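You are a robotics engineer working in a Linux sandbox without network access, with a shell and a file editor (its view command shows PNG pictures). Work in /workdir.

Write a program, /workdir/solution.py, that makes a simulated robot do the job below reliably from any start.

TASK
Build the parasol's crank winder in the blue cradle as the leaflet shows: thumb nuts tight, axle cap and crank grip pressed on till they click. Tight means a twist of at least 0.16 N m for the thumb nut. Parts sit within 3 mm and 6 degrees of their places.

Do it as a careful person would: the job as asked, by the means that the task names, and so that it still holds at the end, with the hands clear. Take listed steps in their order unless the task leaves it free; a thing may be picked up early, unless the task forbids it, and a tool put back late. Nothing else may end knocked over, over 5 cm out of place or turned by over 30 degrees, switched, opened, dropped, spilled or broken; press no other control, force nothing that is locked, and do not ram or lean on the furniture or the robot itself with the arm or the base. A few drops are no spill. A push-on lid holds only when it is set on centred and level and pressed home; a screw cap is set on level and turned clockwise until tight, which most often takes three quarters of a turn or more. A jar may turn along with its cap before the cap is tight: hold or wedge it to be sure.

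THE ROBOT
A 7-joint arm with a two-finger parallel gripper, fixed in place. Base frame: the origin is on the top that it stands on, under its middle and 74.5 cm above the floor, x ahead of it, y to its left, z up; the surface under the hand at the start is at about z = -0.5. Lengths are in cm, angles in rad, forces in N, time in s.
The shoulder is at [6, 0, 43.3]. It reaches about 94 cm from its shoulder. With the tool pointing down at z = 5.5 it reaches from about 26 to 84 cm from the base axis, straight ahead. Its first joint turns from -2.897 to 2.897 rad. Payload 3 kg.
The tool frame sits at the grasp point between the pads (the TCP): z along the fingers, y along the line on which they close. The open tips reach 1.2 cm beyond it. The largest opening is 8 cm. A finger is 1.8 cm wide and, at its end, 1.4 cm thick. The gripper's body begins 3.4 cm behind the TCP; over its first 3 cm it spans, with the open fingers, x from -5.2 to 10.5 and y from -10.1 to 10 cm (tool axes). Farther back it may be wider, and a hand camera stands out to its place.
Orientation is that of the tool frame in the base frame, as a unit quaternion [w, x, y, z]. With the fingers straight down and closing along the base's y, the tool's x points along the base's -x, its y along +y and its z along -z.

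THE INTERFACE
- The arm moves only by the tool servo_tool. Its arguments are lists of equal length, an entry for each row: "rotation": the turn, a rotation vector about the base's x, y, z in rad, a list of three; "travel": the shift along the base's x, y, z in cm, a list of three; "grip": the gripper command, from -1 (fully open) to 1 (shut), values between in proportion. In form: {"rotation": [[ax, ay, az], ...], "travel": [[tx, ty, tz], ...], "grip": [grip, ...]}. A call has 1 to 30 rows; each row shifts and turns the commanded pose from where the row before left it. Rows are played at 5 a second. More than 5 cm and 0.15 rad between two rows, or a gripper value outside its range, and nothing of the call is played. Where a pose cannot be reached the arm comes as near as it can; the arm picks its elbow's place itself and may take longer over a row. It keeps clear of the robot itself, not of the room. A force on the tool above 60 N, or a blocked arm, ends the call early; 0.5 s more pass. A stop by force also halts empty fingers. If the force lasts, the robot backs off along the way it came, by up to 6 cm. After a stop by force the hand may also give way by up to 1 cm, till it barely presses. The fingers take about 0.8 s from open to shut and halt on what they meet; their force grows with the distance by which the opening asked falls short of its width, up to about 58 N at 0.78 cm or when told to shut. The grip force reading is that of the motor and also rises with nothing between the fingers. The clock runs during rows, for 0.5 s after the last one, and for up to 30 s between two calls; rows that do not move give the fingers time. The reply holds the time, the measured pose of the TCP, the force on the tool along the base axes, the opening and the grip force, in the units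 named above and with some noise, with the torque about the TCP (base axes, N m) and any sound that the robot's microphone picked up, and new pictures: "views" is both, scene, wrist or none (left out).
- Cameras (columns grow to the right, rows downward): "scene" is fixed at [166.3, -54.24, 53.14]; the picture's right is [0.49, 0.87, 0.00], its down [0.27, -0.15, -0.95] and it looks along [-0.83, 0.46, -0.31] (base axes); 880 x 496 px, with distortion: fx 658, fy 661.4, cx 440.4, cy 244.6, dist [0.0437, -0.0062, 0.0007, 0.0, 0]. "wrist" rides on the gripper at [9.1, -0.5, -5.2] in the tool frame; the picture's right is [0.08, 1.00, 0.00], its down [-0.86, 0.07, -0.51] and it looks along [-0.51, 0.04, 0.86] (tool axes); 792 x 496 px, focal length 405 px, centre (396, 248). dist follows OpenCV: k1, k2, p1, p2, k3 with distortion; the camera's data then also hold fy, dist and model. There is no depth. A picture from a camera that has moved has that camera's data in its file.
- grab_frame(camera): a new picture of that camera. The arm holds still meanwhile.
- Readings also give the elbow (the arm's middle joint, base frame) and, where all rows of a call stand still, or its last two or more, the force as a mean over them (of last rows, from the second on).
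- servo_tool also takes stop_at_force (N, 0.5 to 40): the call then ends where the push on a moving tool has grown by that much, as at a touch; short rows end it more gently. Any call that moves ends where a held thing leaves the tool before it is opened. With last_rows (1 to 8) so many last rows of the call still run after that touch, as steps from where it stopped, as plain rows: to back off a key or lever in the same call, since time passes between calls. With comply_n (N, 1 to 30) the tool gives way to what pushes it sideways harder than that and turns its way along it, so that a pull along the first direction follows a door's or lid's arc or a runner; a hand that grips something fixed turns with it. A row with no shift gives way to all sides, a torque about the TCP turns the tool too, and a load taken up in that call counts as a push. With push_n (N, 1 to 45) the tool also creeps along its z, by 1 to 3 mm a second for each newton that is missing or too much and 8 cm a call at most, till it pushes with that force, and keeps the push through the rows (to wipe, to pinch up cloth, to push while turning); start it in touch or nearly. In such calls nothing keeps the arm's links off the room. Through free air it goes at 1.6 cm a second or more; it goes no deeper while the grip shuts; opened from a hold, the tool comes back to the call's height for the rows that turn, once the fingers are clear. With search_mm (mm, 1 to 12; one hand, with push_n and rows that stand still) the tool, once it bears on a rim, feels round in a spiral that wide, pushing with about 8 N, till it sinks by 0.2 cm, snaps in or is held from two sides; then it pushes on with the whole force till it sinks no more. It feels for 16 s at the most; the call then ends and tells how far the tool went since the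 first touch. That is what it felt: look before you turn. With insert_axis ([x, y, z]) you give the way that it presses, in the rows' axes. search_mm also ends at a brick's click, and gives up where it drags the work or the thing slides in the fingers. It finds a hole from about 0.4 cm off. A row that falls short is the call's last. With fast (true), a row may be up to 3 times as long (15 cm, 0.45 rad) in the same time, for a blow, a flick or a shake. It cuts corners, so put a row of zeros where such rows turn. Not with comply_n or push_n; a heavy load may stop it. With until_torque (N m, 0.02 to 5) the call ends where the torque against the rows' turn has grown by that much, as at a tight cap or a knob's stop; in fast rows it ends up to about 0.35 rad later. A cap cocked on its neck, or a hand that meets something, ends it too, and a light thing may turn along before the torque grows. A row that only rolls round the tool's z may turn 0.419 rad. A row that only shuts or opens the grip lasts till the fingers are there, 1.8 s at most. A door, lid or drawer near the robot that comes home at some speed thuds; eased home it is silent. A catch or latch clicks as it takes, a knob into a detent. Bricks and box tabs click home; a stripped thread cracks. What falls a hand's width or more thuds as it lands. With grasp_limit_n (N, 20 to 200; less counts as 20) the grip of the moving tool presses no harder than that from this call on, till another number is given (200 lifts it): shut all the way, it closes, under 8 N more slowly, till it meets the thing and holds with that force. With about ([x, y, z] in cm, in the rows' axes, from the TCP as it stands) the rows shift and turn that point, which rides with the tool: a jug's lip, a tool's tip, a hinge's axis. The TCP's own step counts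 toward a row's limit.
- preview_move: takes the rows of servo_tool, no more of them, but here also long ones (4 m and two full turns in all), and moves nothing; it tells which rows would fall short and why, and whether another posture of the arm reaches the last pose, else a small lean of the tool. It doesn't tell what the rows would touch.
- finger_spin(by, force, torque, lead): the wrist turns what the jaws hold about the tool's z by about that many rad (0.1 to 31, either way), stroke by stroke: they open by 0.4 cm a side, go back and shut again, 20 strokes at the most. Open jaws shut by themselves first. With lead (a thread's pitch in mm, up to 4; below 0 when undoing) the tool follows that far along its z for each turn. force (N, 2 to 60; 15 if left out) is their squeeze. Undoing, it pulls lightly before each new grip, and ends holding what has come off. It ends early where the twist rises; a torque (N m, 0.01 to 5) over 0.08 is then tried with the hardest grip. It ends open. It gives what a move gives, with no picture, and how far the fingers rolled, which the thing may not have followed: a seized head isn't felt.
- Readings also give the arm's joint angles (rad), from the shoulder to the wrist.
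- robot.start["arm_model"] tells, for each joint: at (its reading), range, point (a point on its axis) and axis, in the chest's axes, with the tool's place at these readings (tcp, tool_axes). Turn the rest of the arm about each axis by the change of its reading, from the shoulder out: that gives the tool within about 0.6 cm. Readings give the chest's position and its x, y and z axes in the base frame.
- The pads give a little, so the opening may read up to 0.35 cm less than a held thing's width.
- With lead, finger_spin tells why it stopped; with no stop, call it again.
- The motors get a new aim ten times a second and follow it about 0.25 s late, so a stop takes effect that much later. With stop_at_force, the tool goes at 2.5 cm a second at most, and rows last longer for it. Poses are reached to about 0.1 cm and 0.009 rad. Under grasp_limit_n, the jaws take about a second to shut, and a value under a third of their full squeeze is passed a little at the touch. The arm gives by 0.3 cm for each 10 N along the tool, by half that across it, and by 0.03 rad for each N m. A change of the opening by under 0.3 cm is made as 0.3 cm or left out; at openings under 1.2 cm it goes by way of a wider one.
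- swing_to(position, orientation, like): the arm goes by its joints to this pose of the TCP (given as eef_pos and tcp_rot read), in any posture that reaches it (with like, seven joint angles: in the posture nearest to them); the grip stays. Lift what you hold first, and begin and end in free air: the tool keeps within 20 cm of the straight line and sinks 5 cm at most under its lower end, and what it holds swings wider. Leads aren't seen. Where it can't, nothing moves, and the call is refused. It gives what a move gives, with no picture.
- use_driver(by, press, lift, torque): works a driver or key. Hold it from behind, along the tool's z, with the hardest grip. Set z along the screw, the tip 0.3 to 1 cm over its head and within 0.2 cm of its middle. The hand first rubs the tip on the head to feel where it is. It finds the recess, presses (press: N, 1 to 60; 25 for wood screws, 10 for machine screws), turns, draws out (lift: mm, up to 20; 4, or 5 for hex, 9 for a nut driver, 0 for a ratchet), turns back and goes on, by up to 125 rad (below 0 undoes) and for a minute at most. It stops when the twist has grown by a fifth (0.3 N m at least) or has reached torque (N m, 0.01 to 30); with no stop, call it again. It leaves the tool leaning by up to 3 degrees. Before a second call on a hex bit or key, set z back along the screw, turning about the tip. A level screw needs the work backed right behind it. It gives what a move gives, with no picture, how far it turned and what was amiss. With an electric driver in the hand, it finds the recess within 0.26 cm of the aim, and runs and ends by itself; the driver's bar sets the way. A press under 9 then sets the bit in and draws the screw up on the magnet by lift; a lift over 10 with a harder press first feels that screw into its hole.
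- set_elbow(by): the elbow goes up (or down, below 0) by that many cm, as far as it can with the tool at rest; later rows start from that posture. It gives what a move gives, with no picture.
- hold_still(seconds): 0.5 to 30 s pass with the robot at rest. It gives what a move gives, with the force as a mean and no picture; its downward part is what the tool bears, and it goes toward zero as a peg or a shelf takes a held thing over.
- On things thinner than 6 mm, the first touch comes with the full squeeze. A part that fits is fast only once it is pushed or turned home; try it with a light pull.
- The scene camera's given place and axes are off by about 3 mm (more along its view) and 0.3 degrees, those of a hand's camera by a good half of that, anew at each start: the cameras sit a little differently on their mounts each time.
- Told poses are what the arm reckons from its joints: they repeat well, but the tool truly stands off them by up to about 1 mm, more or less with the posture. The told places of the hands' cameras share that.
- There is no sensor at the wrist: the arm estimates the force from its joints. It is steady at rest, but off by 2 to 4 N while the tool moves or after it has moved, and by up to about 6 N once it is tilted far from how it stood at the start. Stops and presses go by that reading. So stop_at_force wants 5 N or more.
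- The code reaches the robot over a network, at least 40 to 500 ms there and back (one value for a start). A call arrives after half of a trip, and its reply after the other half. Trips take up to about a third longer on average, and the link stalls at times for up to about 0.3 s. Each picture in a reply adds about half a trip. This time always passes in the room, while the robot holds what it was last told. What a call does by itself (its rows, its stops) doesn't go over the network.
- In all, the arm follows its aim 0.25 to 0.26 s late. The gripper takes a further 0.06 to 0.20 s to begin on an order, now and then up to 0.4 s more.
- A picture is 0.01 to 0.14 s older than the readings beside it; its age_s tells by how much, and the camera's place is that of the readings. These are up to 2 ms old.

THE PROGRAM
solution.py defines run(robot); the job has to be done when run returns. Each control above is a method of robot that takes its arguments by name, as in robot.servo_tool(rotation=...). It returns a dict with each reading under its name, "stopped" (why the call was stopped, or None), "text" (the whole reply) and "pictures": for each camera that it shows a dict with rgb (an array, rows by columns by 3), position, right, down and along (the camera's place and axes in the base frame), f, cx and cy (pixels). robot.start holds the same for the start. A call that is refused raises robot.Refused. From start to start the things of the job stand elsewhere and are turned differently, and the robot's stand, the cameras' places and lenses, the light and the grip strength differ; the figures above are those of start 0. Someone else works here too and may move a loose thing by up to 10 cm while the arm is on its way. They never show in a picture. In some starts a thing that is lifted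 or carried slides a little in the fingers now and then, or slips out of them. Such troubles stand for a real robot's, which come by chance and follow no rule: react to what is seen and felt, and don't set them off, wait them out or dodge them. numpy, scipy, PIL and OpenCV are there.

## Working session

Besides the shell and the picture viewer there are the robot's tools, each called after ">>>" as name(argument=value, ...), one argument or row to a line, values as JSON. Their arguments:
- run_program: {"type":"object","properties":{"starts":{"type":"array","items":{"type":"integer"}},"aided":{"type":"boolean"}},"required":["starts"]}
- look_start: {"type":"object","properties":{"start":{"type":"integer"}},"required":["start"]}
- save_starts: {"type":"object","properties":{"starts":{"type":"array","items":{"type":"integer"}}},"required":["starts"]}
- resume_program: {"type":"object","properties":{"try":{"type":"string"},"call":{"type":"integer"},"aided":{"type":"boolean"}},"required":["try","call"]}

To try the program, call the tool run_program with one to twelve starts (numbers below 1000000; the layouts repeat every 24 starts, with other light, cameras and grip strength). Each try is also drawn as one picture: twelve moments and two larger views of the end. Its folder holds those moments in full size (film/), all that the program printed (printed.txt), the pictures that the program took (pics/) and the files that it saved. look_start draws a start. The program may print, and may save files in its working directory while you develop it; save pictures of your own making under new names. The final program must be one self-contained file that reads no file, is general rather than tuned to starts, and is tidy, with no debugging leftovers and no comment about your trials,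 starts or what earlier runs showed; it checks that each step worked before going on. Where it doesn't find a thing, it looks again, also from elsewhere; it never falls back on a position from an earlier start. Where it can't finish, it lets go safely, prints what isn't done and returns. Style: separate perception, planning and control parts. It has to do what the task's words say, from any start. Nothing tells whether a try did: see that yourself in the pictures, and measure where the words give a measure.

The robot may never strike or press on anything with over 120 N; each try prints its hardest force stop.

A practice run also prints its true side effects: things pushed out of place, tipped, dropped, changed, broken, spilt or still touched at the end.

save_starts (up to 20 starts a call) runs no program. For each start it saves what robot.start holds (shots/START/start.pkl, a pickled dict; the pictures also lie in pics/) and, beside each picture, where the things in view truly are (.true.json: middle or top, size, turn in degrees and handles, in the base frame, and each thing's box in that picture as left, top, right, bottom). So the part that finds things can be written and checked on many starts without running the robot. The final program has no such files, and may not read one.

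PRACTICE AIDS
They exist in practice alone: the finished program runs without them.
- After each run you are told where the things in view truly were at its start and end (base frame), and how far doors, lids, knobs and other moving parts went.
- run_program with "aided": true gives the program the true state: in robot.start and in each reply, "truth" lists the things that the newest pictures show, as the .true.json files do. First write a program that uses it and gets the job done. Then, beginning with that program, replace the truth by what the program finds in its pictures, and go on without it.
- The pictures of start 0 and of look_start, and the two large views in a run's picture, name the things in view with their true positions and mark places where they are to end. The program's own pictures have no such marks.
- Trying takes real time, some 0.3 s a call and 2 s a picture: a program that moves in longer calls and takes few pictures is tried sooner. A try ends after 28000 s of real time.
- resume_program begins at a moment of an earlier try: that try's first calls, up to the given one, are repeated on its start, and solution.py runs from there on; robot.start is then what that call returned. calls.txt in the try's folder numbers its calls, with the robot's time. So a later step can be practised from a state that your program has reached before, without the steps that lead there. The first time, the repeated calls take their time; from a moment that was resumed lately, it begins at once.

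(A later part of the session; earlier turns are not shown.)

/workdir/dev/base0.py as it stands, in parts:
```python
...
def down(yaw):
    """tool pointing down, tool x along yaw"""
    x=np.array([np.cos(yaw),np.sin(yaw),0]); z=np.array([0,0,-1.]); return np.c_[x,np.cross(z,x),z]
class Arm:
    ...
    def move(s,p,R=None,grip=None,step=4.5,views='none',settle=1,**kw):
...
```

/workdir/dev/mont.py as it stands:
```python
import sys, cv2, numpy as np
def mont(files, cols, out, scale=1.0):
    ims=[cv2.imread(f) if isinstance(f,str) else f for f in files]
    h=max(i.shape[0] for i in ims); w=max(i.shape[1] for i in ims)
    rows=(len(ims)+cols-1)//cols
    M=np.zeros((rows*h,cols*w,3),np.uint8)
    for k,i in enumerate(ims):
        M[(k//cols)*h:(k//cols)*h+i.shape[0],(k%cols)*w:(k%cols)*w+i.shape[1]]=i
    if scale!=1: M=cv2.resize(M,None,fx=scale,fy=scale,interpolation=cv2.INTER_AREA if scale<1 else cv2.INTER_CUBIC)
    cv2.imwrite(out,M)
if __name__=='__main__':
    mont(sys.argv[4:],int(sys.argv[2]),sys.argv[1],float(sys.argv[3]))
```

View /workdir/view/L003.png

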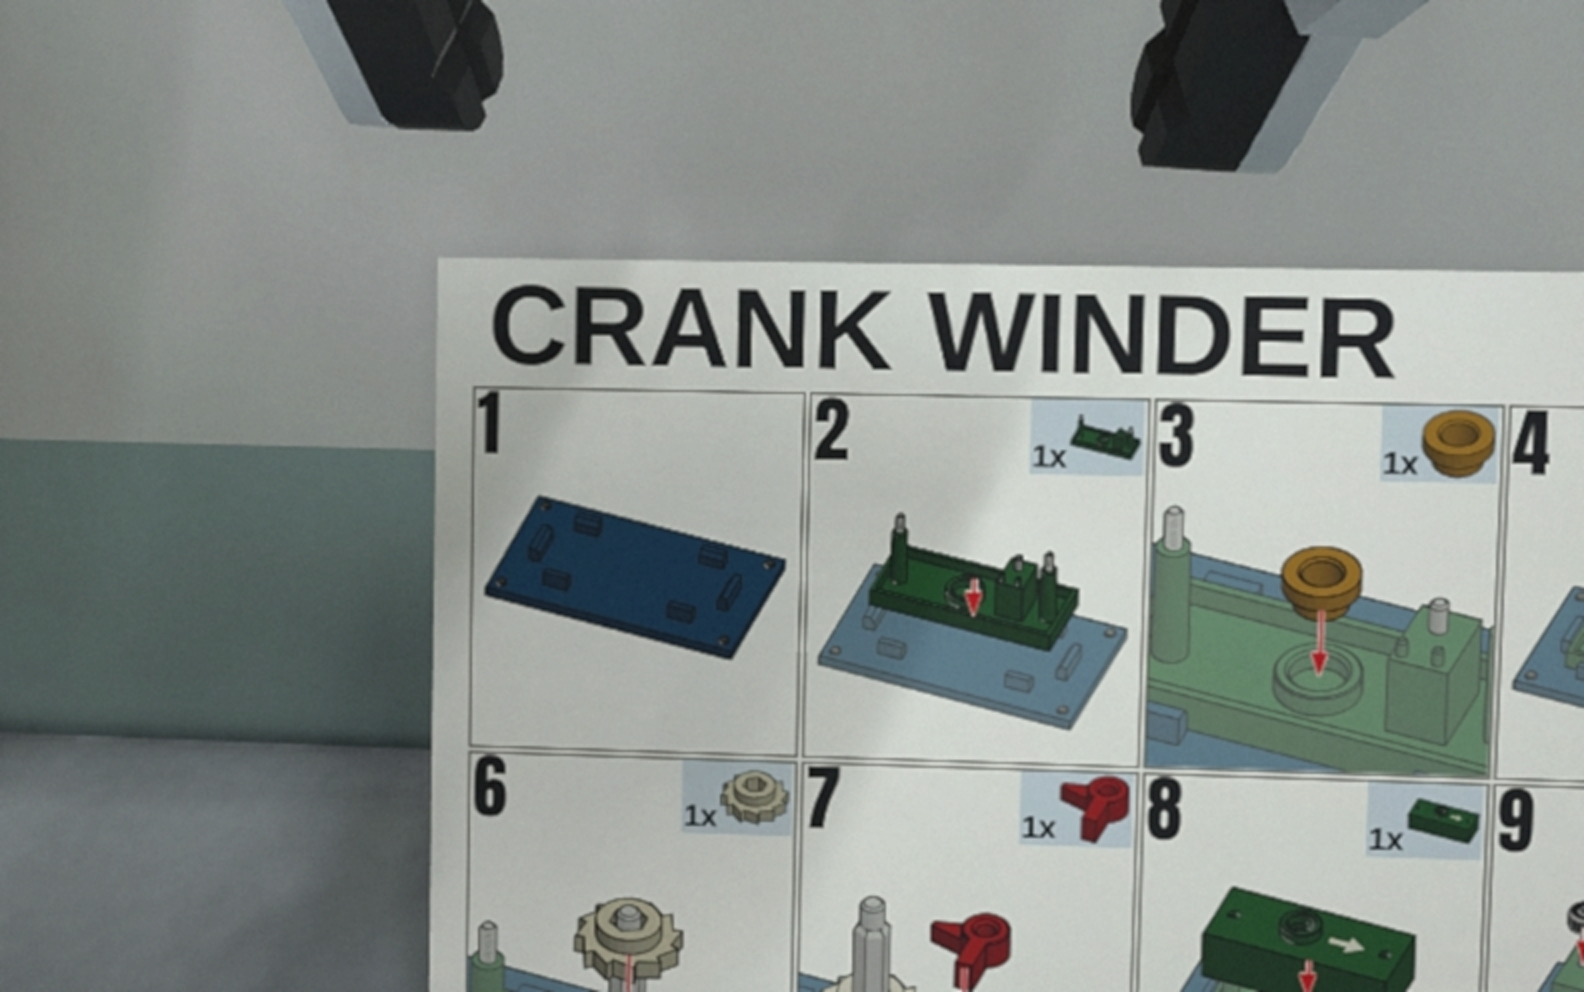

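View /workdir/view/L005.png

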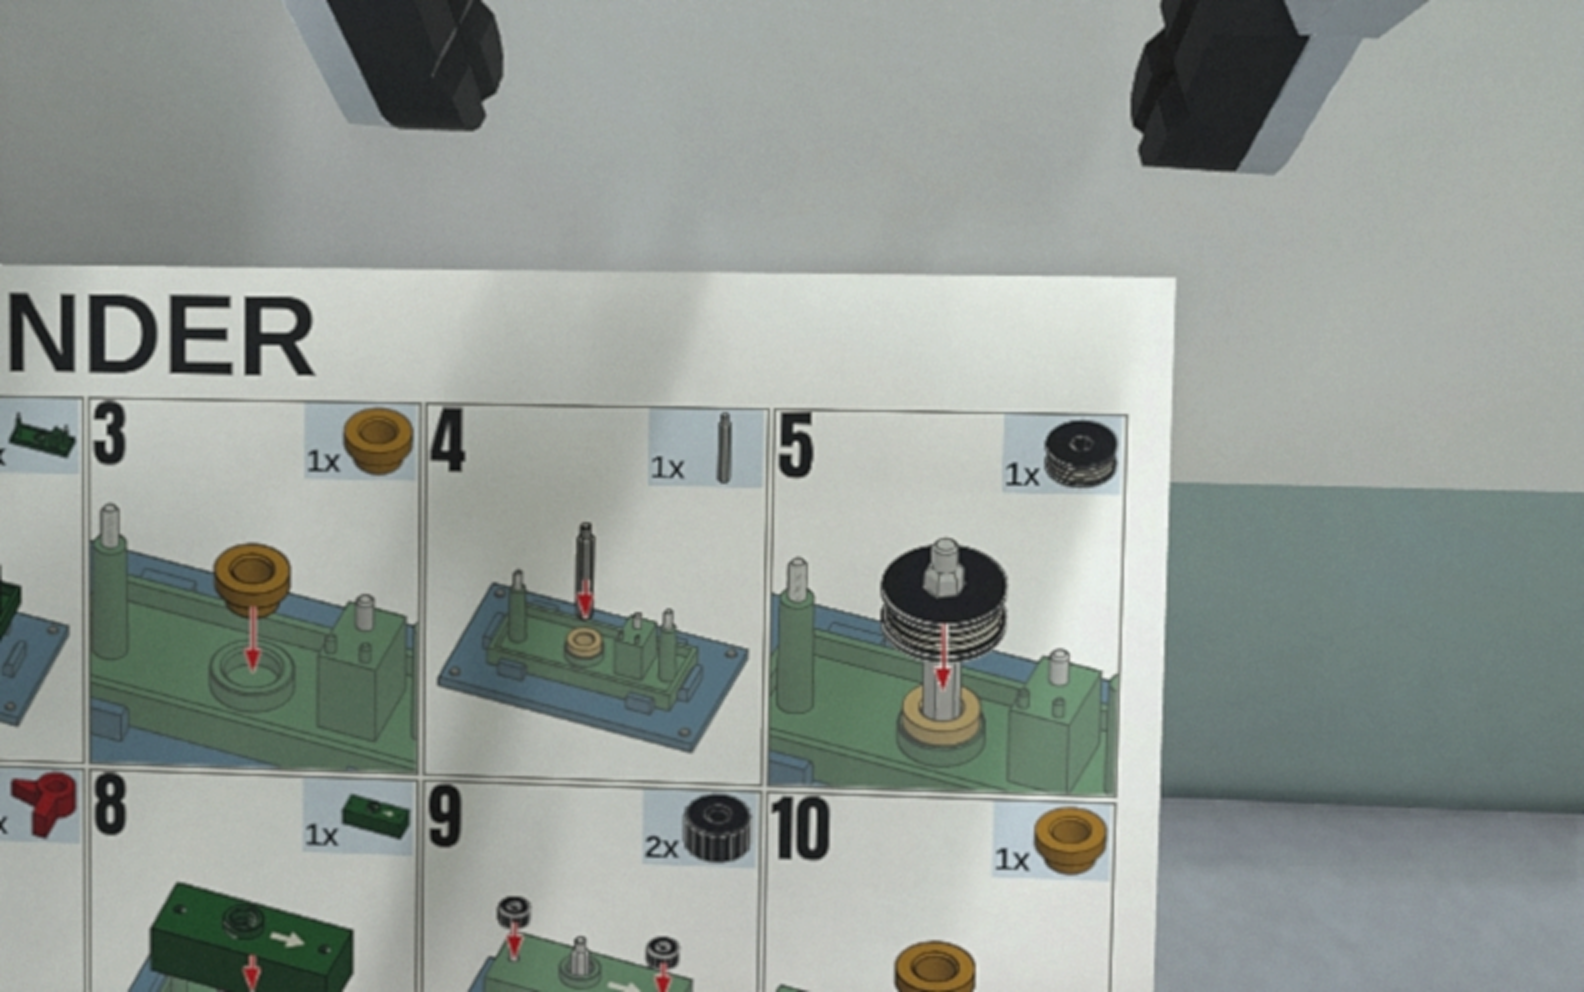

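View /workdir/view/L009.png

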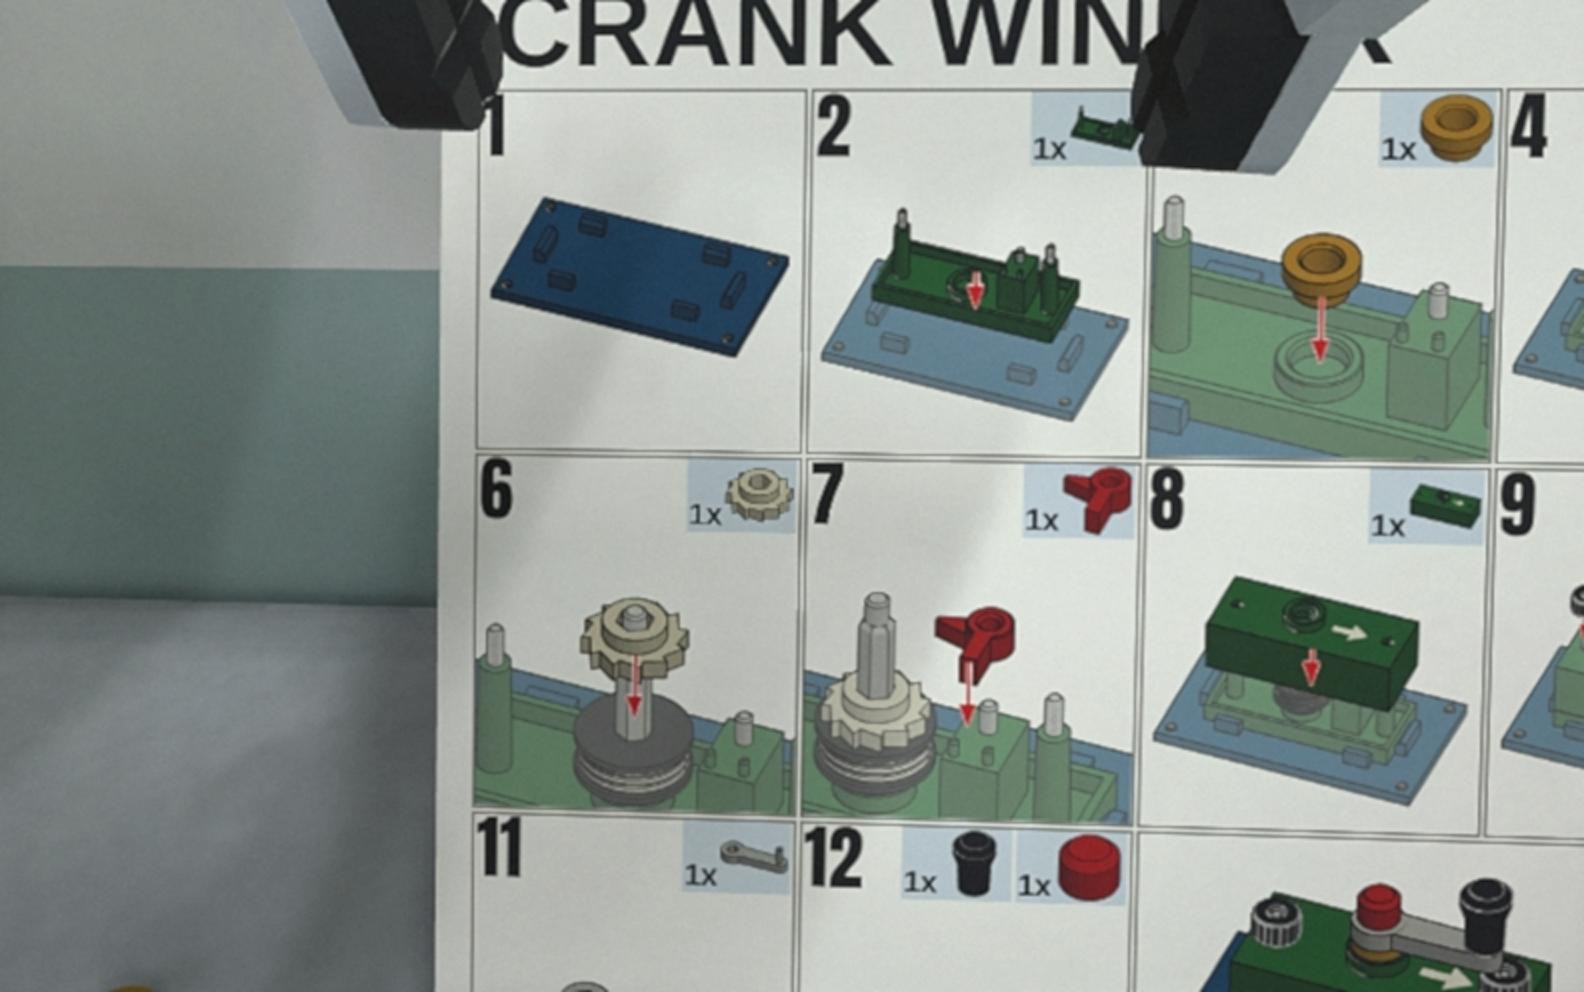

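```bash
cd /workdir && python3 - <<'EOF'
import cv2,numpy as np
a=cv2.imread('view/L011.png')[480:960,440:1584]; b=cv2.imread('view/L013.png')[130:960,0:1144]
cv2.imwrite('view/Lb.png',np.vstack([a,b]))
EOF
```

```text
(no output)
```

View /workdir/view/Lb.png

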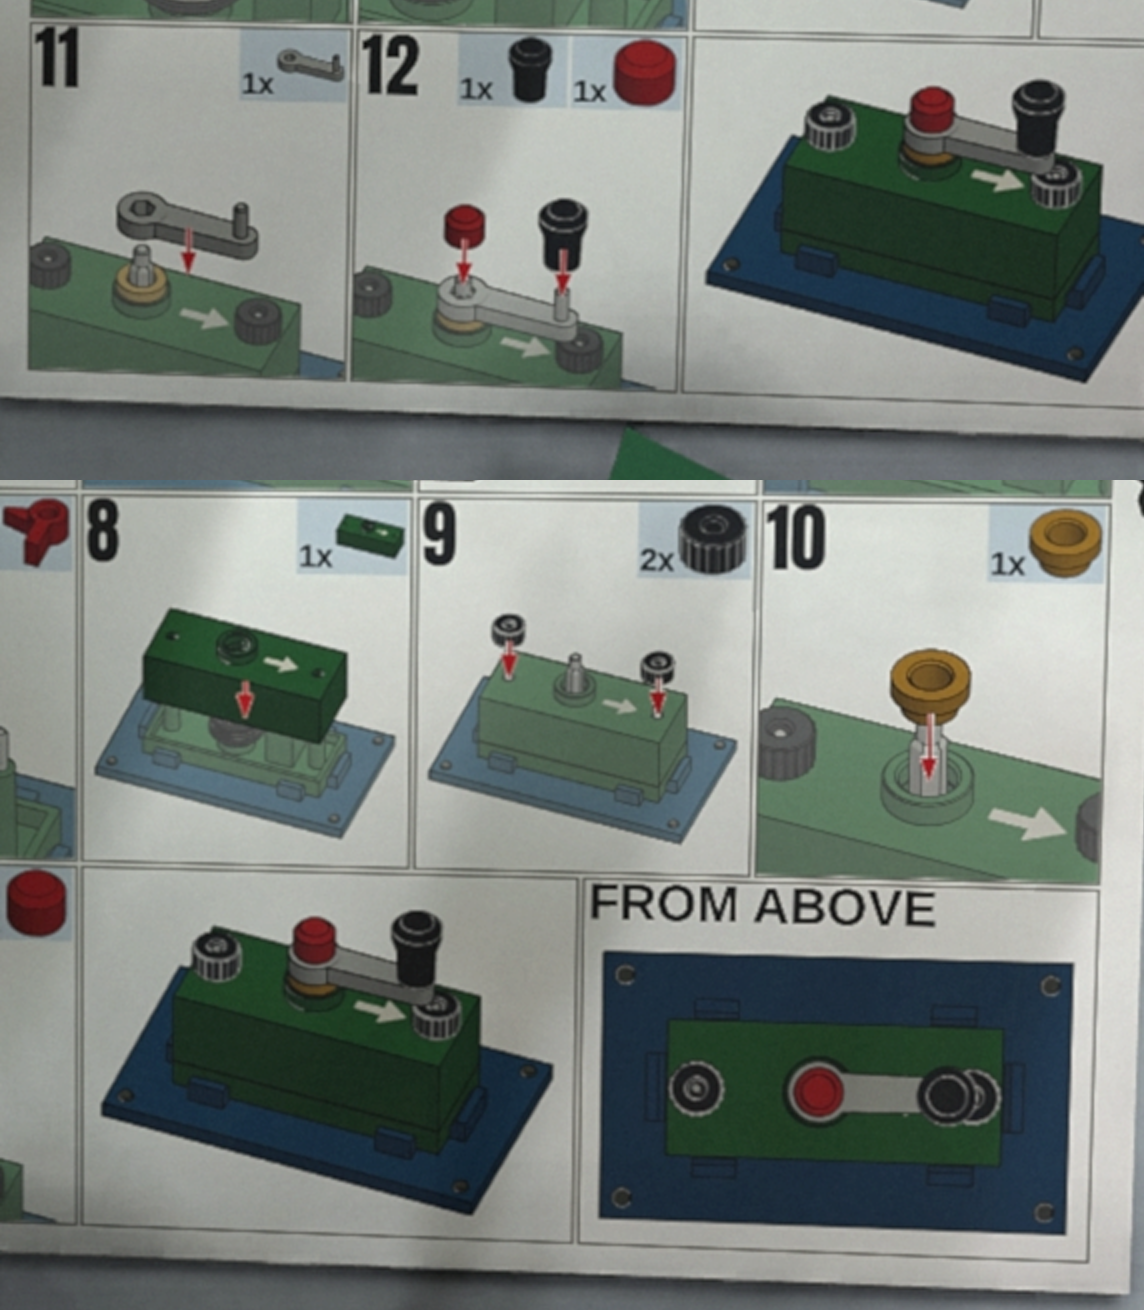

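>>> save_starts(
  starts=[24,25,26,27,28,29,37,61,48,72,1001,1002,1003,1004,1005,50006,50007,50008,50009,999999],
)

```text
shots/24: start.pkl, pics/000_scene.true.json, pics/000_wrist.true.json
shots/25: start.pkl, pics/000_scene.true.json, pics/000_wrist.true.json
shots/26: start.pkl, pics/000_scene.true.json, pics/000_wrist.true.json
shots/27: start.pkl, pics/000_scene.true.json, pics/000_wrist.true.json
shots/28: start.pkl, pics/000_scene.true.json, pics/000_wrist.true.json
shots/29: start.pkl, pics/000_scene.true.json, pics/000_wrist.true.json
shots/37: start.pkl, pics/000_scene.true.json, pics/000_wrist.true.json
shots/61: start.pkl, pics/000_scene.true.json, pics/000_wrist.true.json
shots/48: start.pkl, pics/000_scene.true.json, pics/000_wrist.true.json
shots/72: start.pkl, pics/000_scene.true.json, pics/000_wrist.true.json
shots/1001: start.pkl, pics/000_scene.true.json, pics/000_wrist.true.json
shots/1002: start.pkl, pics/000_scene.true.json, pics/000_wrist.true.json
shots/1003: start.pkl, pics/000_scene.true.json, pics/000_wrist.true.json
shots/1004: start.pkl, pics/000_scene.true.json, pics/000_wrist.true.json
shots/1005: start.pkl, pics/000_scene.true.json, pics/000_wrist.true.json
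shots/50006: start.pkl, pics/000_scene.true.json, pics/000_wrist.true.json
shots/50007: start.pkl, pics/000_scene.true.json, pics/000_wrist.true.json
shots/50008: start.pkl, pics/000_scene.true.json, pics/000_wrist.true.json
shots/50009: start.pkl, pics/000_scene.true.json, pics/000_wrist.true.json
shots/999999: start.pkl, pics/000_scene.true.json, pics/000_wrist.true.json
```

```bash
cd /workdir && cat > dev/stats.py <<'EOF'
import json,pickle,numpy as np,collections,os,sys
S=sorted([int(s) for s in os.listdir('/workdir/shots')],key=lambda s:(s%24,s))
cnt=collections.Counter(s%24 for s in S)
for s in S:
    if cnt[s%24]<2: continue
    t=json.load(open(f'/workdir/shots/{s}/pics/000_scene.true.json'))['things']
    d=pickle.load(open(f'/workdir/shots/{s}/start.pkl','rb'))
    line=f"{s%24:2d} {s:6d} sc={t[0]['size'][0]/13.6:.3f} z={t[0]['foot_top_z'][0]:.1f} "
    for x in t[:13]:
        line+=f"{x['centre'][0]:.0f},{x['centre'][1]:.0f}" + (f"/t{x['tilt']}" if x['tilt'] else '')+' '
    print(line,d['eef_pos'],d['pictures']['scene']['position'].round(), d['pictures']['wrist']['rgb'].shape[:2], 'dist' in d['pictures']['wrist'])
EOF
python3 dev/stats.py
```

```text
 0      0 sc=1.000 z=-0.5 85,-1 34,19 75,16 51,2 40,28 38,10 58,25 31,37 64,-0 70,0 86,24 56,0 46,17/t83  [43.68, 21.2, 33.29] [166. -54.  53.] (496, 792) False
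 0     24 sc=1.000 z=-0.5 85,-1 34,19 75,16 51,2 40,28 38,10 58,25 31,37 64,-0 70,0 86,24 56,0 46,17/t83  [54.05, 0.38, 31.99] [162. -54.  64.] (496, 792) False
 0     48 sc=1.000 z=-0.5 85,-1 34,19 75,16 51,2 40,28 38,10 58,25 31,37 64,-0 70,0 86,24 56,0 46,17/t83  [47.35, 15.85, 25.33] [136. -41.  39.] (496, 792) False
 0     72 sc=1.000 z=-0.5 85,-1 34,19 75,16 51,2 40,28 38,10 58,25 31,37 64,-0 70,0 86,24 56,0 46,17/t83  [31.01, 37.29, 26.55] [120. -53.  55.] (496, 792) False
 1      1 sc=1.074 z=-0.2 20,-17 32,7 36,-7 44,30 32,24 62,31 62,18 29,4 28,28 70,21 57,32 35,17 81,1/t83  [42.23, 17.03, 30.18] [86. 89. 54.] (496, 792) False
 1     25 sc=1.074 z=-0.2 20,-17 32,7 36,-7 44,30 32,24 62,31 62,18 29,4 28,28 70,21 57,32 35,17 81,1/t83  [42.72, -23.01, 28.6] [ 70. 100.  48.] (496, 792) False
 2      2 sc=1.007 z=-0.7 4,-31 33,-43 14,-65 38,-29 30,-50 6,-48 18,-80 29,-61 -3,-62 30,-55 18,-24 6,-38 28,-46/t83  [2.13, -48.18, 25.13] [ -23. -138.   35.] (496, 792) False
 2     26 sc=1.007 z=-0.7 4,-31 33,-43 14,-65 38,-29 30,-50 6,-48 18,-80 29,-61 -3,-62 30,-55 18,-24 6,-38 28,-46/t83  [9.15, -46.54, 32.67] [ -48. -164.   46.] (496, 792) False
 3      3 sc=1.000 z=-0.5 42,-19 51,42 45,0 24,13 62,45 37,35 74,44 56,17 33,31 41,46 28,22 65,34 50,36/t83  [54.13, 5.61, 31.38] [ 65. 118.  32.] (496, 792) False
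 3     27 sc=1.000 z=-0.5 42,-19 51,42 45,0 24,13 62,45 37,35 74,44 56,17 33,31 41,46 28,22 65,34 50,36/t83  [46.14, -14.36, 25.39] [ 59. 116.  46.] (496, 792) False
 4      4 sc=1.066 z=-0.9 63,9 33,34 61,38 42,38 11,26 53,7 35,5 53,38 44,30 62,28 19,29 65,-3 73,37/t83  [22.8, 36.96, 30.71] [113. -37.  36.] (496, 792) False
 4     28 sc=1.066 z=-0.9 63,9 33,34 61,38 42,38 11,26 53,7 35,5 53,38 44,30 62,28 19,29 65,-3 73,37/t83  [48.48, 0.95, 33.09] [109. -38.  44.] (496, 792) False
 5      5 sc=1.081 z=-0.6 69,-46 46,-31 64,-24 49,-43 32,-0 32,-28 32,-14 50,-4 56,-40 26,1 43,15 38,2 56,-8/t83  [29.17, -35.21, 31.87] [  90. -138.   67.] (496, 792) False
 5     29 sc=1.081 z=-0.6 69,-46 46,-31 64,-24 49,-43 32,-0 32,-28 32,-14 50,-4 56,-40 26,1 43,15 38,2 56,-8/t83  [49.79, -5.44, 32.58] [ 101. -135.   64.] (496, 792) False
13     13 sc=1.074 z=-0.2 77,22 42,37 58,32 11,38 36,8 44,3 23,29 55,15 48,12/t90 30,17 45,32 19,11 71,42/t83  [27.61, 46.6, 29.84] [153. -19.  69.] (496, 792) False
13     37 sc=1.074 z=-0.2 77,22 42,37 58,32 36,8 44,3 23,29 55,15 48,10 30,17 45,32 19,11 71,42/t83 58,32  [51.53, 21.82, 30.32] [129. -16.  33.] (496, 792) False
13     61 sc=1.074 z=-0.2 77,22 42,37 58,32 11,38 36,8 44,3 23,29 55,15 49,10 30,17 45,32 19,11 71,42/t83  [49.12, -9.12, 29.51] [162.  -7.  64.] (496, 792) False
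14     14 sc=1.059 z=-0.1 32,-29 25,-21 45,-51 14,-22 17,-29 36,-59 41,-70 24,-37 34,-78 21,-49 43,-43 7,-30 17,-36/t83  [37.71, -30.56, 28.82] [  12. -136.   32.] (496, 792) False
14  50006 sc=1.059 z=-0.1 32,-29 25,-21 45,-51 14,-22 17,-29 36,-59 41,-70 24,-37 34,-78 21,-49 43,-43 7,-30 17,-36/t83  [0.79, -44.16, 28.72] [  28. -133.   47.] (496, 792) False
15     15 sc=1.000 z=-0.4 2,34 47,8 54,21 41,0 58,14 29,-1 60,35 28,10 66,10 72,45 55,10 23,30 43,32/t83  [47.77, 8.52, 31.57] [117. -40.  53.] (496, 792) False
15  50007 sc=1.000 z=-0.4 2,34 47,8 54,21 41,0 58,14 29,-1 60,35 28,10 66,10 72,45 55,10 23,30 43,32/t83  [54.59, 9.61, 24.84] [133.  -6.  43.] (496, 792) False
15 999999 sc=1.000 z=-0.4 2,34 47,8 54,21 41,0 58,14 29,-1 60,35 28,10 66,10 72,45 55,10 23,30 43,32/t83  [48.5, 1.02, 25.92] [134.  -4.  42.] (496, 792) False
16     16 sc=0.926 z=-0.2 24,32 26,18 53,47 38,39 28,25 56,22 75,40 41,15 59,30 38,20 6,47 33,46 69,49/t83  [47.99, -7.2, 32.5] [140.  17.  36.] (496, 792) False
16  50008 sc=0.926 z=-0.2 24,32 26,18 53,47 38,39 28,25 56,22 75,40 41,15 59,30 38,20 6,47 33,46 69,49/t83  [50.26, 24.67, 24.86] [139.  26.  35.] (496, 792) False
17     17 sc=0.949 z=-0.1 53,62 26,4 34,20 23,34 42,35 42,40 44,-7 14,32 20,15 42,46 38,30 24,40 21,52/t83  [39.69, 34.1, 25.05] [-19. 110.  36.] (496, 792) False
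17   1001 sc=0.949 z=-0.1 53,62 26,3 34,20 23,34 42,35 42,40 44,-7 14,32 20,15 42,46 38,30 24,40 21,52/t83  [45.88, 32.06, 33.3] [ 11. 116.  53.] (496, 792) False
17  50009 sc=0.949 z=-0.1 53,62 26,3 34,20 23,34 42,35 42,40 44,-7 14,32 20,15 42,46 38,30 24,40 21,52/t83  [31.53, 36.82, 27.67] [ -3. 113.  49.] (496, 792) False
18     18 sc=1.074 z=-0.4 53,-13 28,19 72,12 27,33 24,40 18,27 31,26 84,11 69,5 37,7 55,5 27,8 63,4/t83  [47.38, 10.46, 32.88] [119. -55.  53.] (496, 792) False
18   1002 sc=1.074 z=-0.4 53,-13 28,19 72,12 27,33 24,40 18,27 31,26 84,11 69,5 37,7 55,5 27,8 63,4/t83  [47.52, -9.83, 31.16] [130. -39.  49.] (496, 792) False
19     19 sc=0.941 z=-0.6 56,-6 30,3 67,-24 53,4 64,-43 48,-29 45,12 39,5 59,-32 34,-18 33,-3 30,14 28,-6/t83  [46.71, 3.27, 27.83] [ 97. -85.  32.] (496, 792) False
19   1003 sc=0.941 z=-0.6 56,-6 30,3 67,-24 53,4 64,-43 48,-29 45,12 39,5 59,-32 34,-18 33,-3 30,14 28,-6/t83  [34.49, -38.86, 30.72] [  48. -101.   46.] (496, 792) False
20     20 sc=1.066 z=-0.2 37,-13 65,14 56,5 34,29 65,22 63,40 84,36 48,32 45,-0 37,22 43,24 54,42 33,9/t83  [43.47, 35.26, 32.7] [ 84. 108.  54.] (496, 792) False
20   1004 sc=1.066 z=-0.2 37,-13 65,14 56,5 34,29 65,22 63,40 84,36 48,32 45,-0 37,22 43,24 54,42 33,9/t83  [50.4, -20.68, 29.06] [ 62. 113.  51.] (496, 792) False
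21     21 sc=1.029 z=-0.1 49,-14 24,-21 60,-27 39,-9 46,-41 52,-27 71,-41 39,-15 55,-64 21,-24 35,-4 32,-19 30,-36/t83  [48.71, -7.26, 30.21] [  31. -126.   36.] (496, 792) False
21   1005 sc=1.029 z=-0.1 49,-14 24,-21 60,-27 39,-9 46,-40 52,-27 71,-41 39,-15 55,-64 21,-24 35,-4 32,-19 30,-36/t83  [37.1, -20.73, 33.52] [-43. -19.  45.] (496, 792) False
```

>>> save_starts(
  starts=[100,101,102,103,104,105,106,107,108,109,110,111,112,113,114,115,116,117,118,119],
)

```text
shots/100: start.pkl, pics/000_scene.true.json, pics/000_wrist.true.json
shots/101: start.pkl, pics/000_scene.true.json, pics/000_wrist.true.json
shots/102: start.pkl, pics/000_scene.true.json, pics/000_wrist.true.json
shots/103: start.pkl, pics/000_scene.true.json, pics/000_wrist.true.json
shots/104: start.pkl, pics/000_scene.true.json, pics/000_wrist.true.json
shots/105: start.pkl, pics/000_scene.true.json, pics/000_wrist.true.json
shots/106: start.pkl, pics/000_scene.true.json, pics/000_wrist.true.json
shots/107: start.pkl, pics/000_scene.true.json, pics/000_wrist.true.json
shots/108: start.pkl, pics/000_scene.true.json, pics/000_wrist.true.json
shots/109: start.pkl, pics/000_scene.true.json, pics/000_wrist.true.json
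shots/110: start.pkl, pics/000_scene.true.json, pics/000_wrist.true.json
shots/111: start.pkl, pics/000_scene.true.json, pics/000_wrist.true.json
shots/112: start.pkl, pics/000_scene.true.json, pics/000_wrist.true.json
shots/113: start.pkl, pics/000_scene.true.json, pics/000_wrist.true.json
shots/114: start.pkl, pics/000_scene.true.json, pics/000_wrist.true.json
shots/115: start.pkl, pics/000_scene.true.json, pics/000_wrist.true.json
shots/116: start.pkl, pics/000_scene.true.json, pics/000_wrist.true.json
shots/117: start.pkl, pics/000_scene.true.json, pics/000_wrist.true.json
shots/118: start.pkl, pics/000_scene.true.json, pics/000_wrist.true.json
shots/119: start.pkl, pics/000_scene.true.json, pics/000_wrist.true.json
```

>>> save_starts(
  starts=[120,121,122,123,124,125,126,127,128,129,130,131,132,133,134,135,136,137,138,139],
)

```text
shots/120: start.pkl, pics/000_scene.true.json, pics/000_wrist.true.json
shots/121: start.pkl, pics/000_scene.true.json, pics/000_wrist.true.json
shots/122: start.pkl, pics/000_scene.true.json, pics/000_wrist.true.json
shots/123: start.pkl, pics/000_scene.true.json, pics/000_wrist.true.json
shots/124: start.pkl, pics/000_scene.true.json, pics/000_wrist.true.json
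shots/125: start.pkl, pics/000_scene.true.json, pics/000_wrist.true.json
shots/126: start.pkl, pics/000_scene.true.json, pics/000_wrist.true.json
shots/127: start.pkl, pics/000_scene.true.json, pics/000_wrist.true.json
shots/128: start.pkl, pics/000_scene.true.json, pics/000_wrist.true.json
shots/129: start.pkl, pics/000_scene.true.json, pics/000_wrist.true.json
shots/130: start.pkl, pics/000_scene.true.json, pics/000_wrist.true.json
shots/131: start.pkl, pics/000_scene.true.json, pics/000_wrist.true.json
shots/132: start.pkl, pics/000_scene.true.json, pics/000_wrist.true.json
shots/133: start.pkl, pics/000_scene.true.json, pics/000_wrist.true.json
shots/134: start.pkl, pics/000_scene.true.json, pics/000_wrist.true.json
shots/135: start.pkl, pics/000_scene.true.json, pics/000_wrist.true.json
shots/136: start.pkl, pics/000_scene.true.json, pics/000_wrist.true.json
shots/137: start.pkl, pics/000_scene.true.json, pics/000_wrist.true.json
shots/138: start.pkl, pics/000_scene.true.json, pics/000_wrist.true.json
shots/139: start.pkl, pics/000_scene.true.json, pics/000_wrist.true.json
```

>>> save_starts(
  starts=[140,141,142,143,144,145,146,147,148,149,150,151,152,153,154,155,156,157,158,159],
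)

```text
shots/140: start.pkl, pics/000_scene.true.json, pics/000_wrist.true.json
shots/141: start.pkl, pics/000_scene.true.json, pics/000_wrist.true.json
shots/142: start.pkl, pics/000_scene.true.json, pics/000_wrist.true.json
shots/143: start.pkl, pics/000_scene.true.json, pics/000_wrist.true.json
shots/144: start.pkl, pics/000_scene.true.json, pics/000_wrist.true.json
shots/145: start.pkl, pics/000_scene.true.json, pics/000_wrist.true.json
shots/146: start.pkl, pics/000_scene.true.json, pics/000_wrist.true.json
shots/147: start.pkl, pics/000_scene.true.json, pics/000_wrist.true.json
shots/148: start.pkl, pics/000_scene.true.json, pics/000_wrist.true.json
shots/149: start.pkl, pics/000_scene.true.json, pics/000_wrist.true.json
shots/150: start.pkl, pics/000_scene.true.json, pics/000_wrist.true.json
shots/151: start.pkl, pics/000_scene.true.json, pics/000_wrist.true.json
shots/152: start.pkl, pics/000_scene.true.json, pics/000_wrist.true.json
shots/153: start.pkl, pics/000_scene.true.json, pics/000_wrist.true.json
shots/154: start.pkl, pics/000_scene.true.json, pics/000_wrist.true.json
shots/155: start.pkl, pics/000_scene.true.json, pics/000_wrist.true.json
shots/156: start.pkl, pics/000_scene.true.json, pics/000_wrist.true.json
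shots/157: start.pkl, pics/000_scene.true.json, pics/000_wrist.true.json
shots/158: start.pkl, pics/000_scene.true.json, pics/000_wrist.true.json
shots/159: start.pkl, pics/000_scene.true.json, pics/000_wrist.true.json
```

>>> save_starts(
  starts=[160,161,162,163,164,165,166,167,168,169,170,171,172,173,174,175,176,177,178,179],
)

```text
shots/160: start.pkl, pics/000_scene.true.json, pics/000_wrist.true.json
shots/161: start.pkl, pics/000_scene.true.json, pics/000_wrist.true.json
shots/162: start.pkl, pics/000_scene.true.json, pics/000_wrist.true.json
shots/163: start.pkl, pics/000_scene.true.json, pics/000_wrist.true.json
shots/164: start.pkl, pics/000_scene.true.json, pics/000_wrist.true.json
shots/165: start.pkl, pics/000_scene.true.json, pics/000_wrist.true.json
shots/166: start.pkl, pics/000_scene.true.json, pics/000_wrist.true.json
shots/167: start.pkl, pics/000_scene.true.json, pics/000_wrist.true.json
shots/168: start.pkl, pics/000_scene.true.json, pics/000_wrist.true.json
shots/169: start.pkl, pics/000_scene.true.json, pics/000_wrist.true.json
shots/170: start.pkl, pics/000_scene.true.json, pics/000_wrist.true.json
shots/171: start.pkl, pics/000_scene.true.json, pics/000_wrist.true.json
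shots/172: start.pkl, pics/000_scene.true.json, pics/000_wrist.true.json
shots/173: start.pkl, pics/000_scene.true.json, pics/000_wrist.true.json
shots/174: start.pkl, pics/000_scene.true.json, pics/000_wrist.true.json
shots/175: start.pkl, pics/000_scene.true.json, pics/000_wrist.true.json
shots/176: start.pkl, pics/000_scene.true.json, pics/000_wrist.true.json
shots/177: start.pkl, pics/000_scene.true.json, pics/000_wrist.true.json
shots/178: start.pkl, pics/000_scene.true.json, pics/000_wrist.true.json
shots/179: start.pkl, pics/000_scene.true.json, pics/000_wrist.true.json
```

>>> save_starts(
  starts=[180,181,182,183,184,185,186,187,188,189,190,191,192,193,194,195,196,197,198,199],
)

```text
shots/180: start.pkl, pics/000_scene.true.json, pics/000_wrist.true.json
shots/181: start.pkl, pics/000_scene.true.json, pics/000_wrist.true.json
shots/182: start.pkl, pics/000_scene.true.json, pics/000_wrist.true.json
shots/183: start.pkl, pics/000_scene.true.json, pics/000_wrist.true.json
shots/184: start.pkl, pics/000_scene.true.json, pics/000_wrist.true.json
shots/185: start.pkl, pics/000_scene.true.json, pics/000_wrist.true.json
shots/186: start.pkl, pics/000_scene.true.json, pics/000_wrist.true.json
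shots/187: start.pkl, pics/000_scene.true.json, pics/000_wrist.true.json
shots/188: start.pkl, pics/000_scene.true.json, pics/000_wrist.true.json
shots/189: start.pkl, pics/000_scene.true.json, pics/000_wrist.true.json
shots/190: start.pkl, pics/000_scene.true.json, pics/000_wrist.true.json
shots/191: start.pkl, pics/000_scene.true.json, pics/000_wrist.true.json
shots/192: start.pkl, pics/000_scene.true.json, pics/000_wrist.true.json
shots/193: start.pkl, pics/000_scene.true.json, pics/000_wrist.true.json
shots/194: start.pkl, pics/000_scene.true.json, pics/000_wrist.true.json
shots/195: start.pkl, pics/000_scene.true.json, pics/000_wrist.true.json
shots/196: start.pkl, pics/000_scene.true.json, pics/000_wrist.true.json
shots/197: start.pkl, pics/000_scene.true.json, pics/000_wrist.true.json
shots/198: start.pkl, pics/000_scene.true.json, pics/000_wrist.true.json
shots/199: start.pkl, pics/000_scene.true.json, pics/000_wrist.true.json
```

```bash
cd /workdir && cat > dev/stats.py <<'EOF'
import json,pickle,numpy as np,collections,os,sys
S=sorted([int(s) for s in os.listdir('/workdir/shots')],key=lambda s:(s%24,s))
print(len(S))
W=[]
for s in S:
    t=json.load(open(f'/workdir/shots/{s}/pics/000_scene.true.json'))['things']
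    d=pickle.load(open(f'/workdir/shots/{s}/start.pkl','rb'))
    odd=[(x['name'],x['tilt']) for x in t if x['tilt']!=(83 if x['name']=='crank grip' else 0)]
    if odd: print(s%24,s,odd)
    w=d['pictures']['wrist']; sc=d['pictures']['scene']
    W.append(np.r_[w['position']-d['eef_pos'],w['along'],w['right'],w['f'],w['cx'],w['cy'],'dist' in w,w['rgb'].shape[:2],sc['f'],sc['position'][2],d['eef_pos'][2],w['rgb'].mean()])
W=np.array(W,float); np.set_printoptions(suppress=True,precision=3,linewidth=200); print(W.min(0)); print(W.max(0))
EOF
python3 dev/stats.py
```

```text
144
13 13 [('crank arm', 90)]
13 133 [('crank arm', 153)]
13 181 [('crank arm', 131)]
[ -9.36   -0.49    4.85    0.486  -0.071  -0.873  -0.114   0.993  -0.106 323.7   396.    248.      0.    496.    792.    572.1    30.65   23.54   69.349]
[ -7.99    0.74    5.59    0.633   0.069  -0.773   0.118   1.      0.105 410.6   396.    248.      0.    496.    792.    691.5    70.88   34.6   129.285]
```

```bash
cd /workdir && python3 - <<'EOF'
import json,cv2,numpy as np,sys
sys.path.insert(0,'dev')
from mont import mont
ims=[]
for s in (13,37,61,109,133,157,181):
    for cam in ('scene','wrist'):
        t=json.load(open(f'shots/{s}/pics/000_{cam}.true.json'))['things']
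        for x in t:
            if x['name']=='crank arm':
                if cam=='scene': print(s,x)
                if 'box' in x:
                    im=cv2.imread(f'shots/{s}/pics/000_{cam}.png'); b=x['box']; c=((b[0]+b[2])//2,(b[1]+b[3])//2)
                    h=40 if cam=='scene' else 70
                    cr=cv2.resize(cv2.getRectSubPix(im,(2*h,2*h),c),(280,280),interpolation=cv2.INTER_CUBIC)
                    cv2.putText(cr,f'{s} {cam}',(5,20),0,0.6,(0,255,255),1); ims.append(cr)
mont(ims,5,'view/m1.png')
EOF
```

```text
13 {'name': 'crank arm', 'centre': [47.7, 11.8, 0.9], 'size': [7.6, 2.8, 3.0], 'yaw': 21.0, 'tilt': 90, 'foot_top_z': [-0.9, 2.7], 'box': [371, 302, 406, 329]}
37 {'name': 'crank arm', 'centre': [48.1, 10.1, 1.3], 'size': [7.6, 2.8, 3.0], 'yaw': 28.0, 'tilt': 0, 'foot_top_z': [-0.2, 2.9], 'box': [333, 324, 380, 349]}
61 {'name': 'crank arm', 'centre': [49.1, 10.0, 1.3], 'size': [7.6, 2.8, 3.0], 'yaw': 25.0, 'tilt': 0, 'foot_top_z': [-0.2, 2.9], 'box': [389, 304, 417, 325]}
109 {'name': 'crank arm', 'centre': [49.2, 10.0, 1.3], 'size': [7.6, 2.8, 3.0], 'yaw': 30.0, 'tilt': 0, 'foot_top_z': [-0.2, 2.9], 'box': [323, 321, 371, 350]}
133 {'name': 'crank arm', 'centre': [47.6, 13.0, 0.6], 'size': [7.6, 2.8, 3.0], 'yaw': 22.0, 'tilt': 153, 'foot_top_z': [-2.1, 3.4], 'box': [385, 317, 438, 341]}
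157 {'name': 'crank arm', 'centre': [49.8, 10.7, 1.3], 'size': [7.6, 2.8, 3.0], 'yaw': 43.0, 'tilt': 0, 'foot_top_z': [-0.2, 2.9], 'box': [320, 328, 374, 353]}
181 {'name': 'crank arm', 'centre': [47.7, 14.1, 0.8], 'size': [7.6, 2.8, 3.0], 'yaw': 55.0, 'tilt': 131, 'foot_top_z': [-1.5, 3.1], 'box': [366, 320, 424, 344]}
```

View /workdir/view/m1.png

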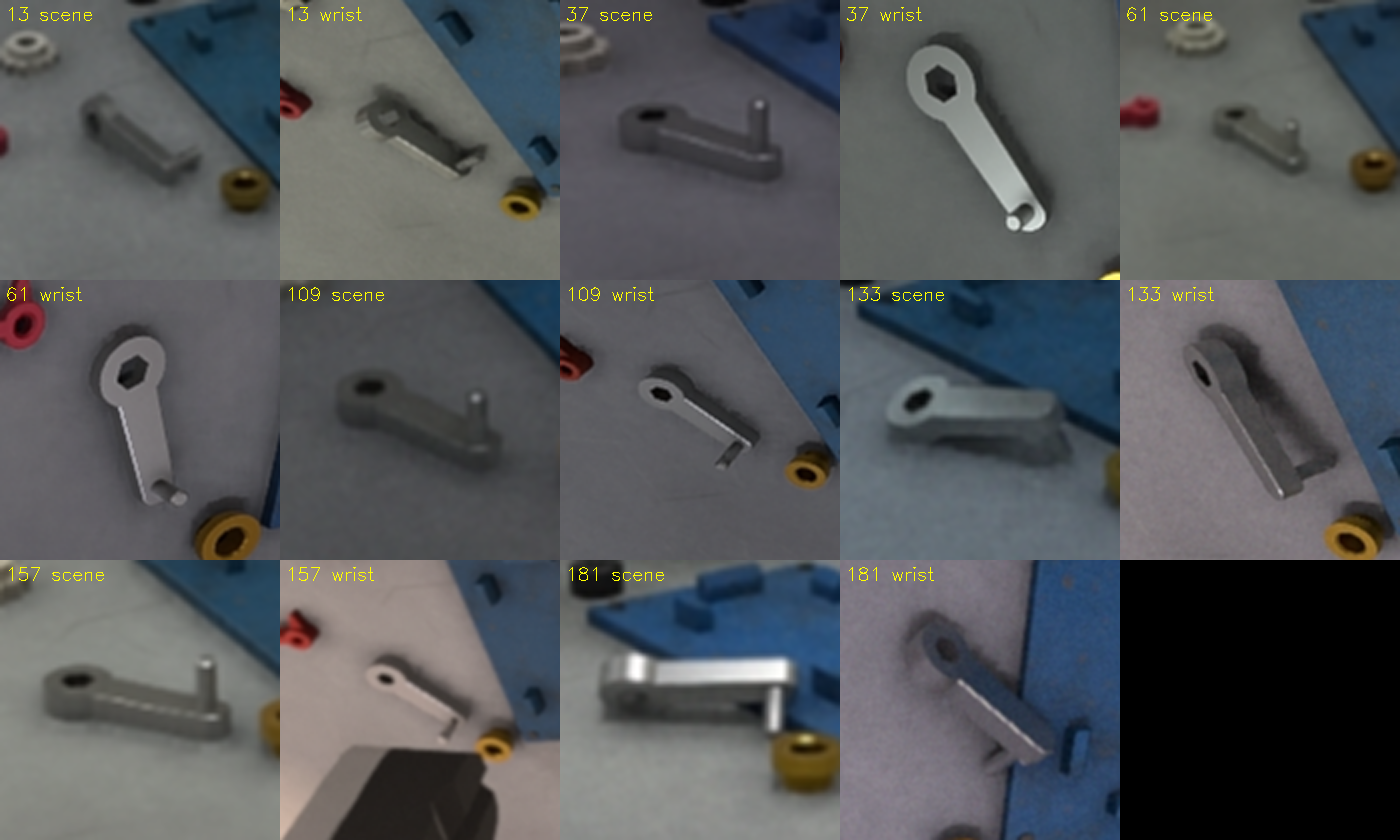

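```bash
cd /workdir
cat dev/base0.py > solution.py; cat >> solution.py <<'EOF'
def polar(p): return np.arctan2(p[1],p[0]-6)
def run(robot):
    a=Arm(robot)
    T=robot.start['truth']
    T=[t for t in T if t['name'] not in('leaflet','wooden axle block')]
    seen=set(); L=[]
    for t in sorted(T,key=lambda t:np.abs(np.hypot(t['centre'][0]-6,t['centre'][1])-48)):
        if t['name'] in seen: continue
        seen.add(t['name'])
        if 30<np.hypot(t['centre'][0]-6,t['centre'][1])<69: L.append(t)
    log=[]
    def rel():
        x=a.R[:,1]; y=np.arctan2(x[1],x[0])+np.pi/2
        return (y-polar(a.p)-np.radians(45))%(2*np.pi)+np.radians(45)
    def turn_to(p,R,relyaw,**kw):
        r0=rel()
        if abs(relyaw-r0)>2.0:
            pm=(a.p+p)/2; pm[2]=max(pm[2],20)
            a.move(pm,down(polar(pm)+(r0+relyaw)/2),settle=0)
        return a.move(p,R,**kw)
    for t in L:
        c=np.array(t['centre']); top=t['foot_top_z'][1]; big=max(t['size'])>7.9
        a.move([a.p[0],a.p[1],22],settle=0)
        for k,(ry,el) in enumerate([(180,88),(90,60),(180,42),(270,60),(360,60)]):
            yaw=polar(c)+np.radians(ry); e=np.radians(el)
            u=np.array([np.cos(yaw),np.sin(yaw),0]); v=u*np.cos(e)+np.array([0,0,np.sin(e)])
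            R=down(yaw)
            if el>70: R=Rot.from_rotvec(R[:,1]*np.radians(12)).as_matrix()@R
            for d in np.arange(10.5,40,0.25):
                p=c+v*d-R@a.cam_t
                ok=p[2]>top+1.8
                for o in robot.start['truth']:
                    if o['name']=='leaflet': continue
                    dist=np.linalg.norm(np.array(o['centre'][:2])-p[:2])-o['size'][0]/2
                    if dist<6.5 and p[2]<o['foot_top_z'][1]+1.8: ok=False
                    if dist<13 and p[2]<o['foot_top_z'][1]-1.5: ok=False
                if ok: break
            if k==0: turn_to(np.array([p[0],p[1],22]),R,np.radians(ry),settle=0)
            else: a.move(a.p+[0,0,3],settle=0); a.move(p+[0,0,3],R,settle=0)
            a.move(p,R,settle=3)
            r=robot.grab_frame(camera='wrist')
            log.append(dict(name=t['name'],truth=t,pic=r['pictures']['wrist'],pos=a.last['eef_pos'],rot=a.last['tcp_rot'],q=a.last['joint angles']))
            print(t['name'],k,np.round(p,2),a.last['eef_pos'])
    print(r.keys(),r['text'])
    pickle.dump(log,open('views.pkl','wb'))
EOF
python3 - <<'EOF'
import json
for s in (15,23,8):
    print(s,[(x['name'],x['centre'][:2]) for x in json.load(open(f'/workdir/shots/{s}/pics/000_scene.true.json'))['things']])
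EOF
```

```text
15 [('green winder case', [2.3, 34.3]), ('brass bush', [47.1, 8.5]), ('hex axle', [53.8, 20.7]), ('cord spool', [40.6, 0.4]), ('ratchet wheel', [58.4, 14.2]), ('red pawl', [28.8, -1.1]), ('green hood', [59.8, 35.1]), ('brass bush', [27.7, 9.9]), ('crank arm', [65.7, 9.7]), ('thumb nut', [72.1, 45.2]), ('thumb nut', [54.6, 9.8]), ('red axle cap', [23.1, 29.6]), ('crank grip', [43.3, 32.3]), ('wooden axle block', [53.8, 20.7])]
23 [('green winder case', [84.5, 22.6]), ('brass bush', [33.5, 8.0]), ('hex axle', [64.1, 21.1]), ('cord spool', [42.0, -12.4]), ('ratchet wheel', [32.5, -5.3]), ('red pawl', [42.7, -0.6]), ('green hood', [32.5, 14.8]), ('brass bush', [48.6, 17.3]), ('crank arm', [56.7, -10.7]), ('thumb nut', [20.4, 30.0]), ('thumb nut', [51.6, -2.7]), ('red axle cap', [44.0, 22.3]), ('crank grip', [46.0, -7.2]), ('leaflet', [49.5, 36.5]), ('wooden axle block', [64.1, 21.1])]
8 [('green winder case', [69.0, 29.8]), ('brass bush', [58.0, 57.6]), ('hex axle', [43.0, 10.6]), ('cord spool', [40.6, 37.0]), ('ratchet wheel', [57.8, 46.5]), ('red pawl', [22.5, 4.2]), ('green hood', [48.3, -4.1]), ('brass bush', [74.6, 41.2]), ('crank arm', [57.8, 14.0]), ('thumb nut', [32.5, 18.7]), ('thumb nut', [40.8, 18.7]), ('red axle cap', [76.8, 44.7]), ('crank grip', [68.6, 51.2]), ('wooden axle block', [43.0, 10.6])]
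```

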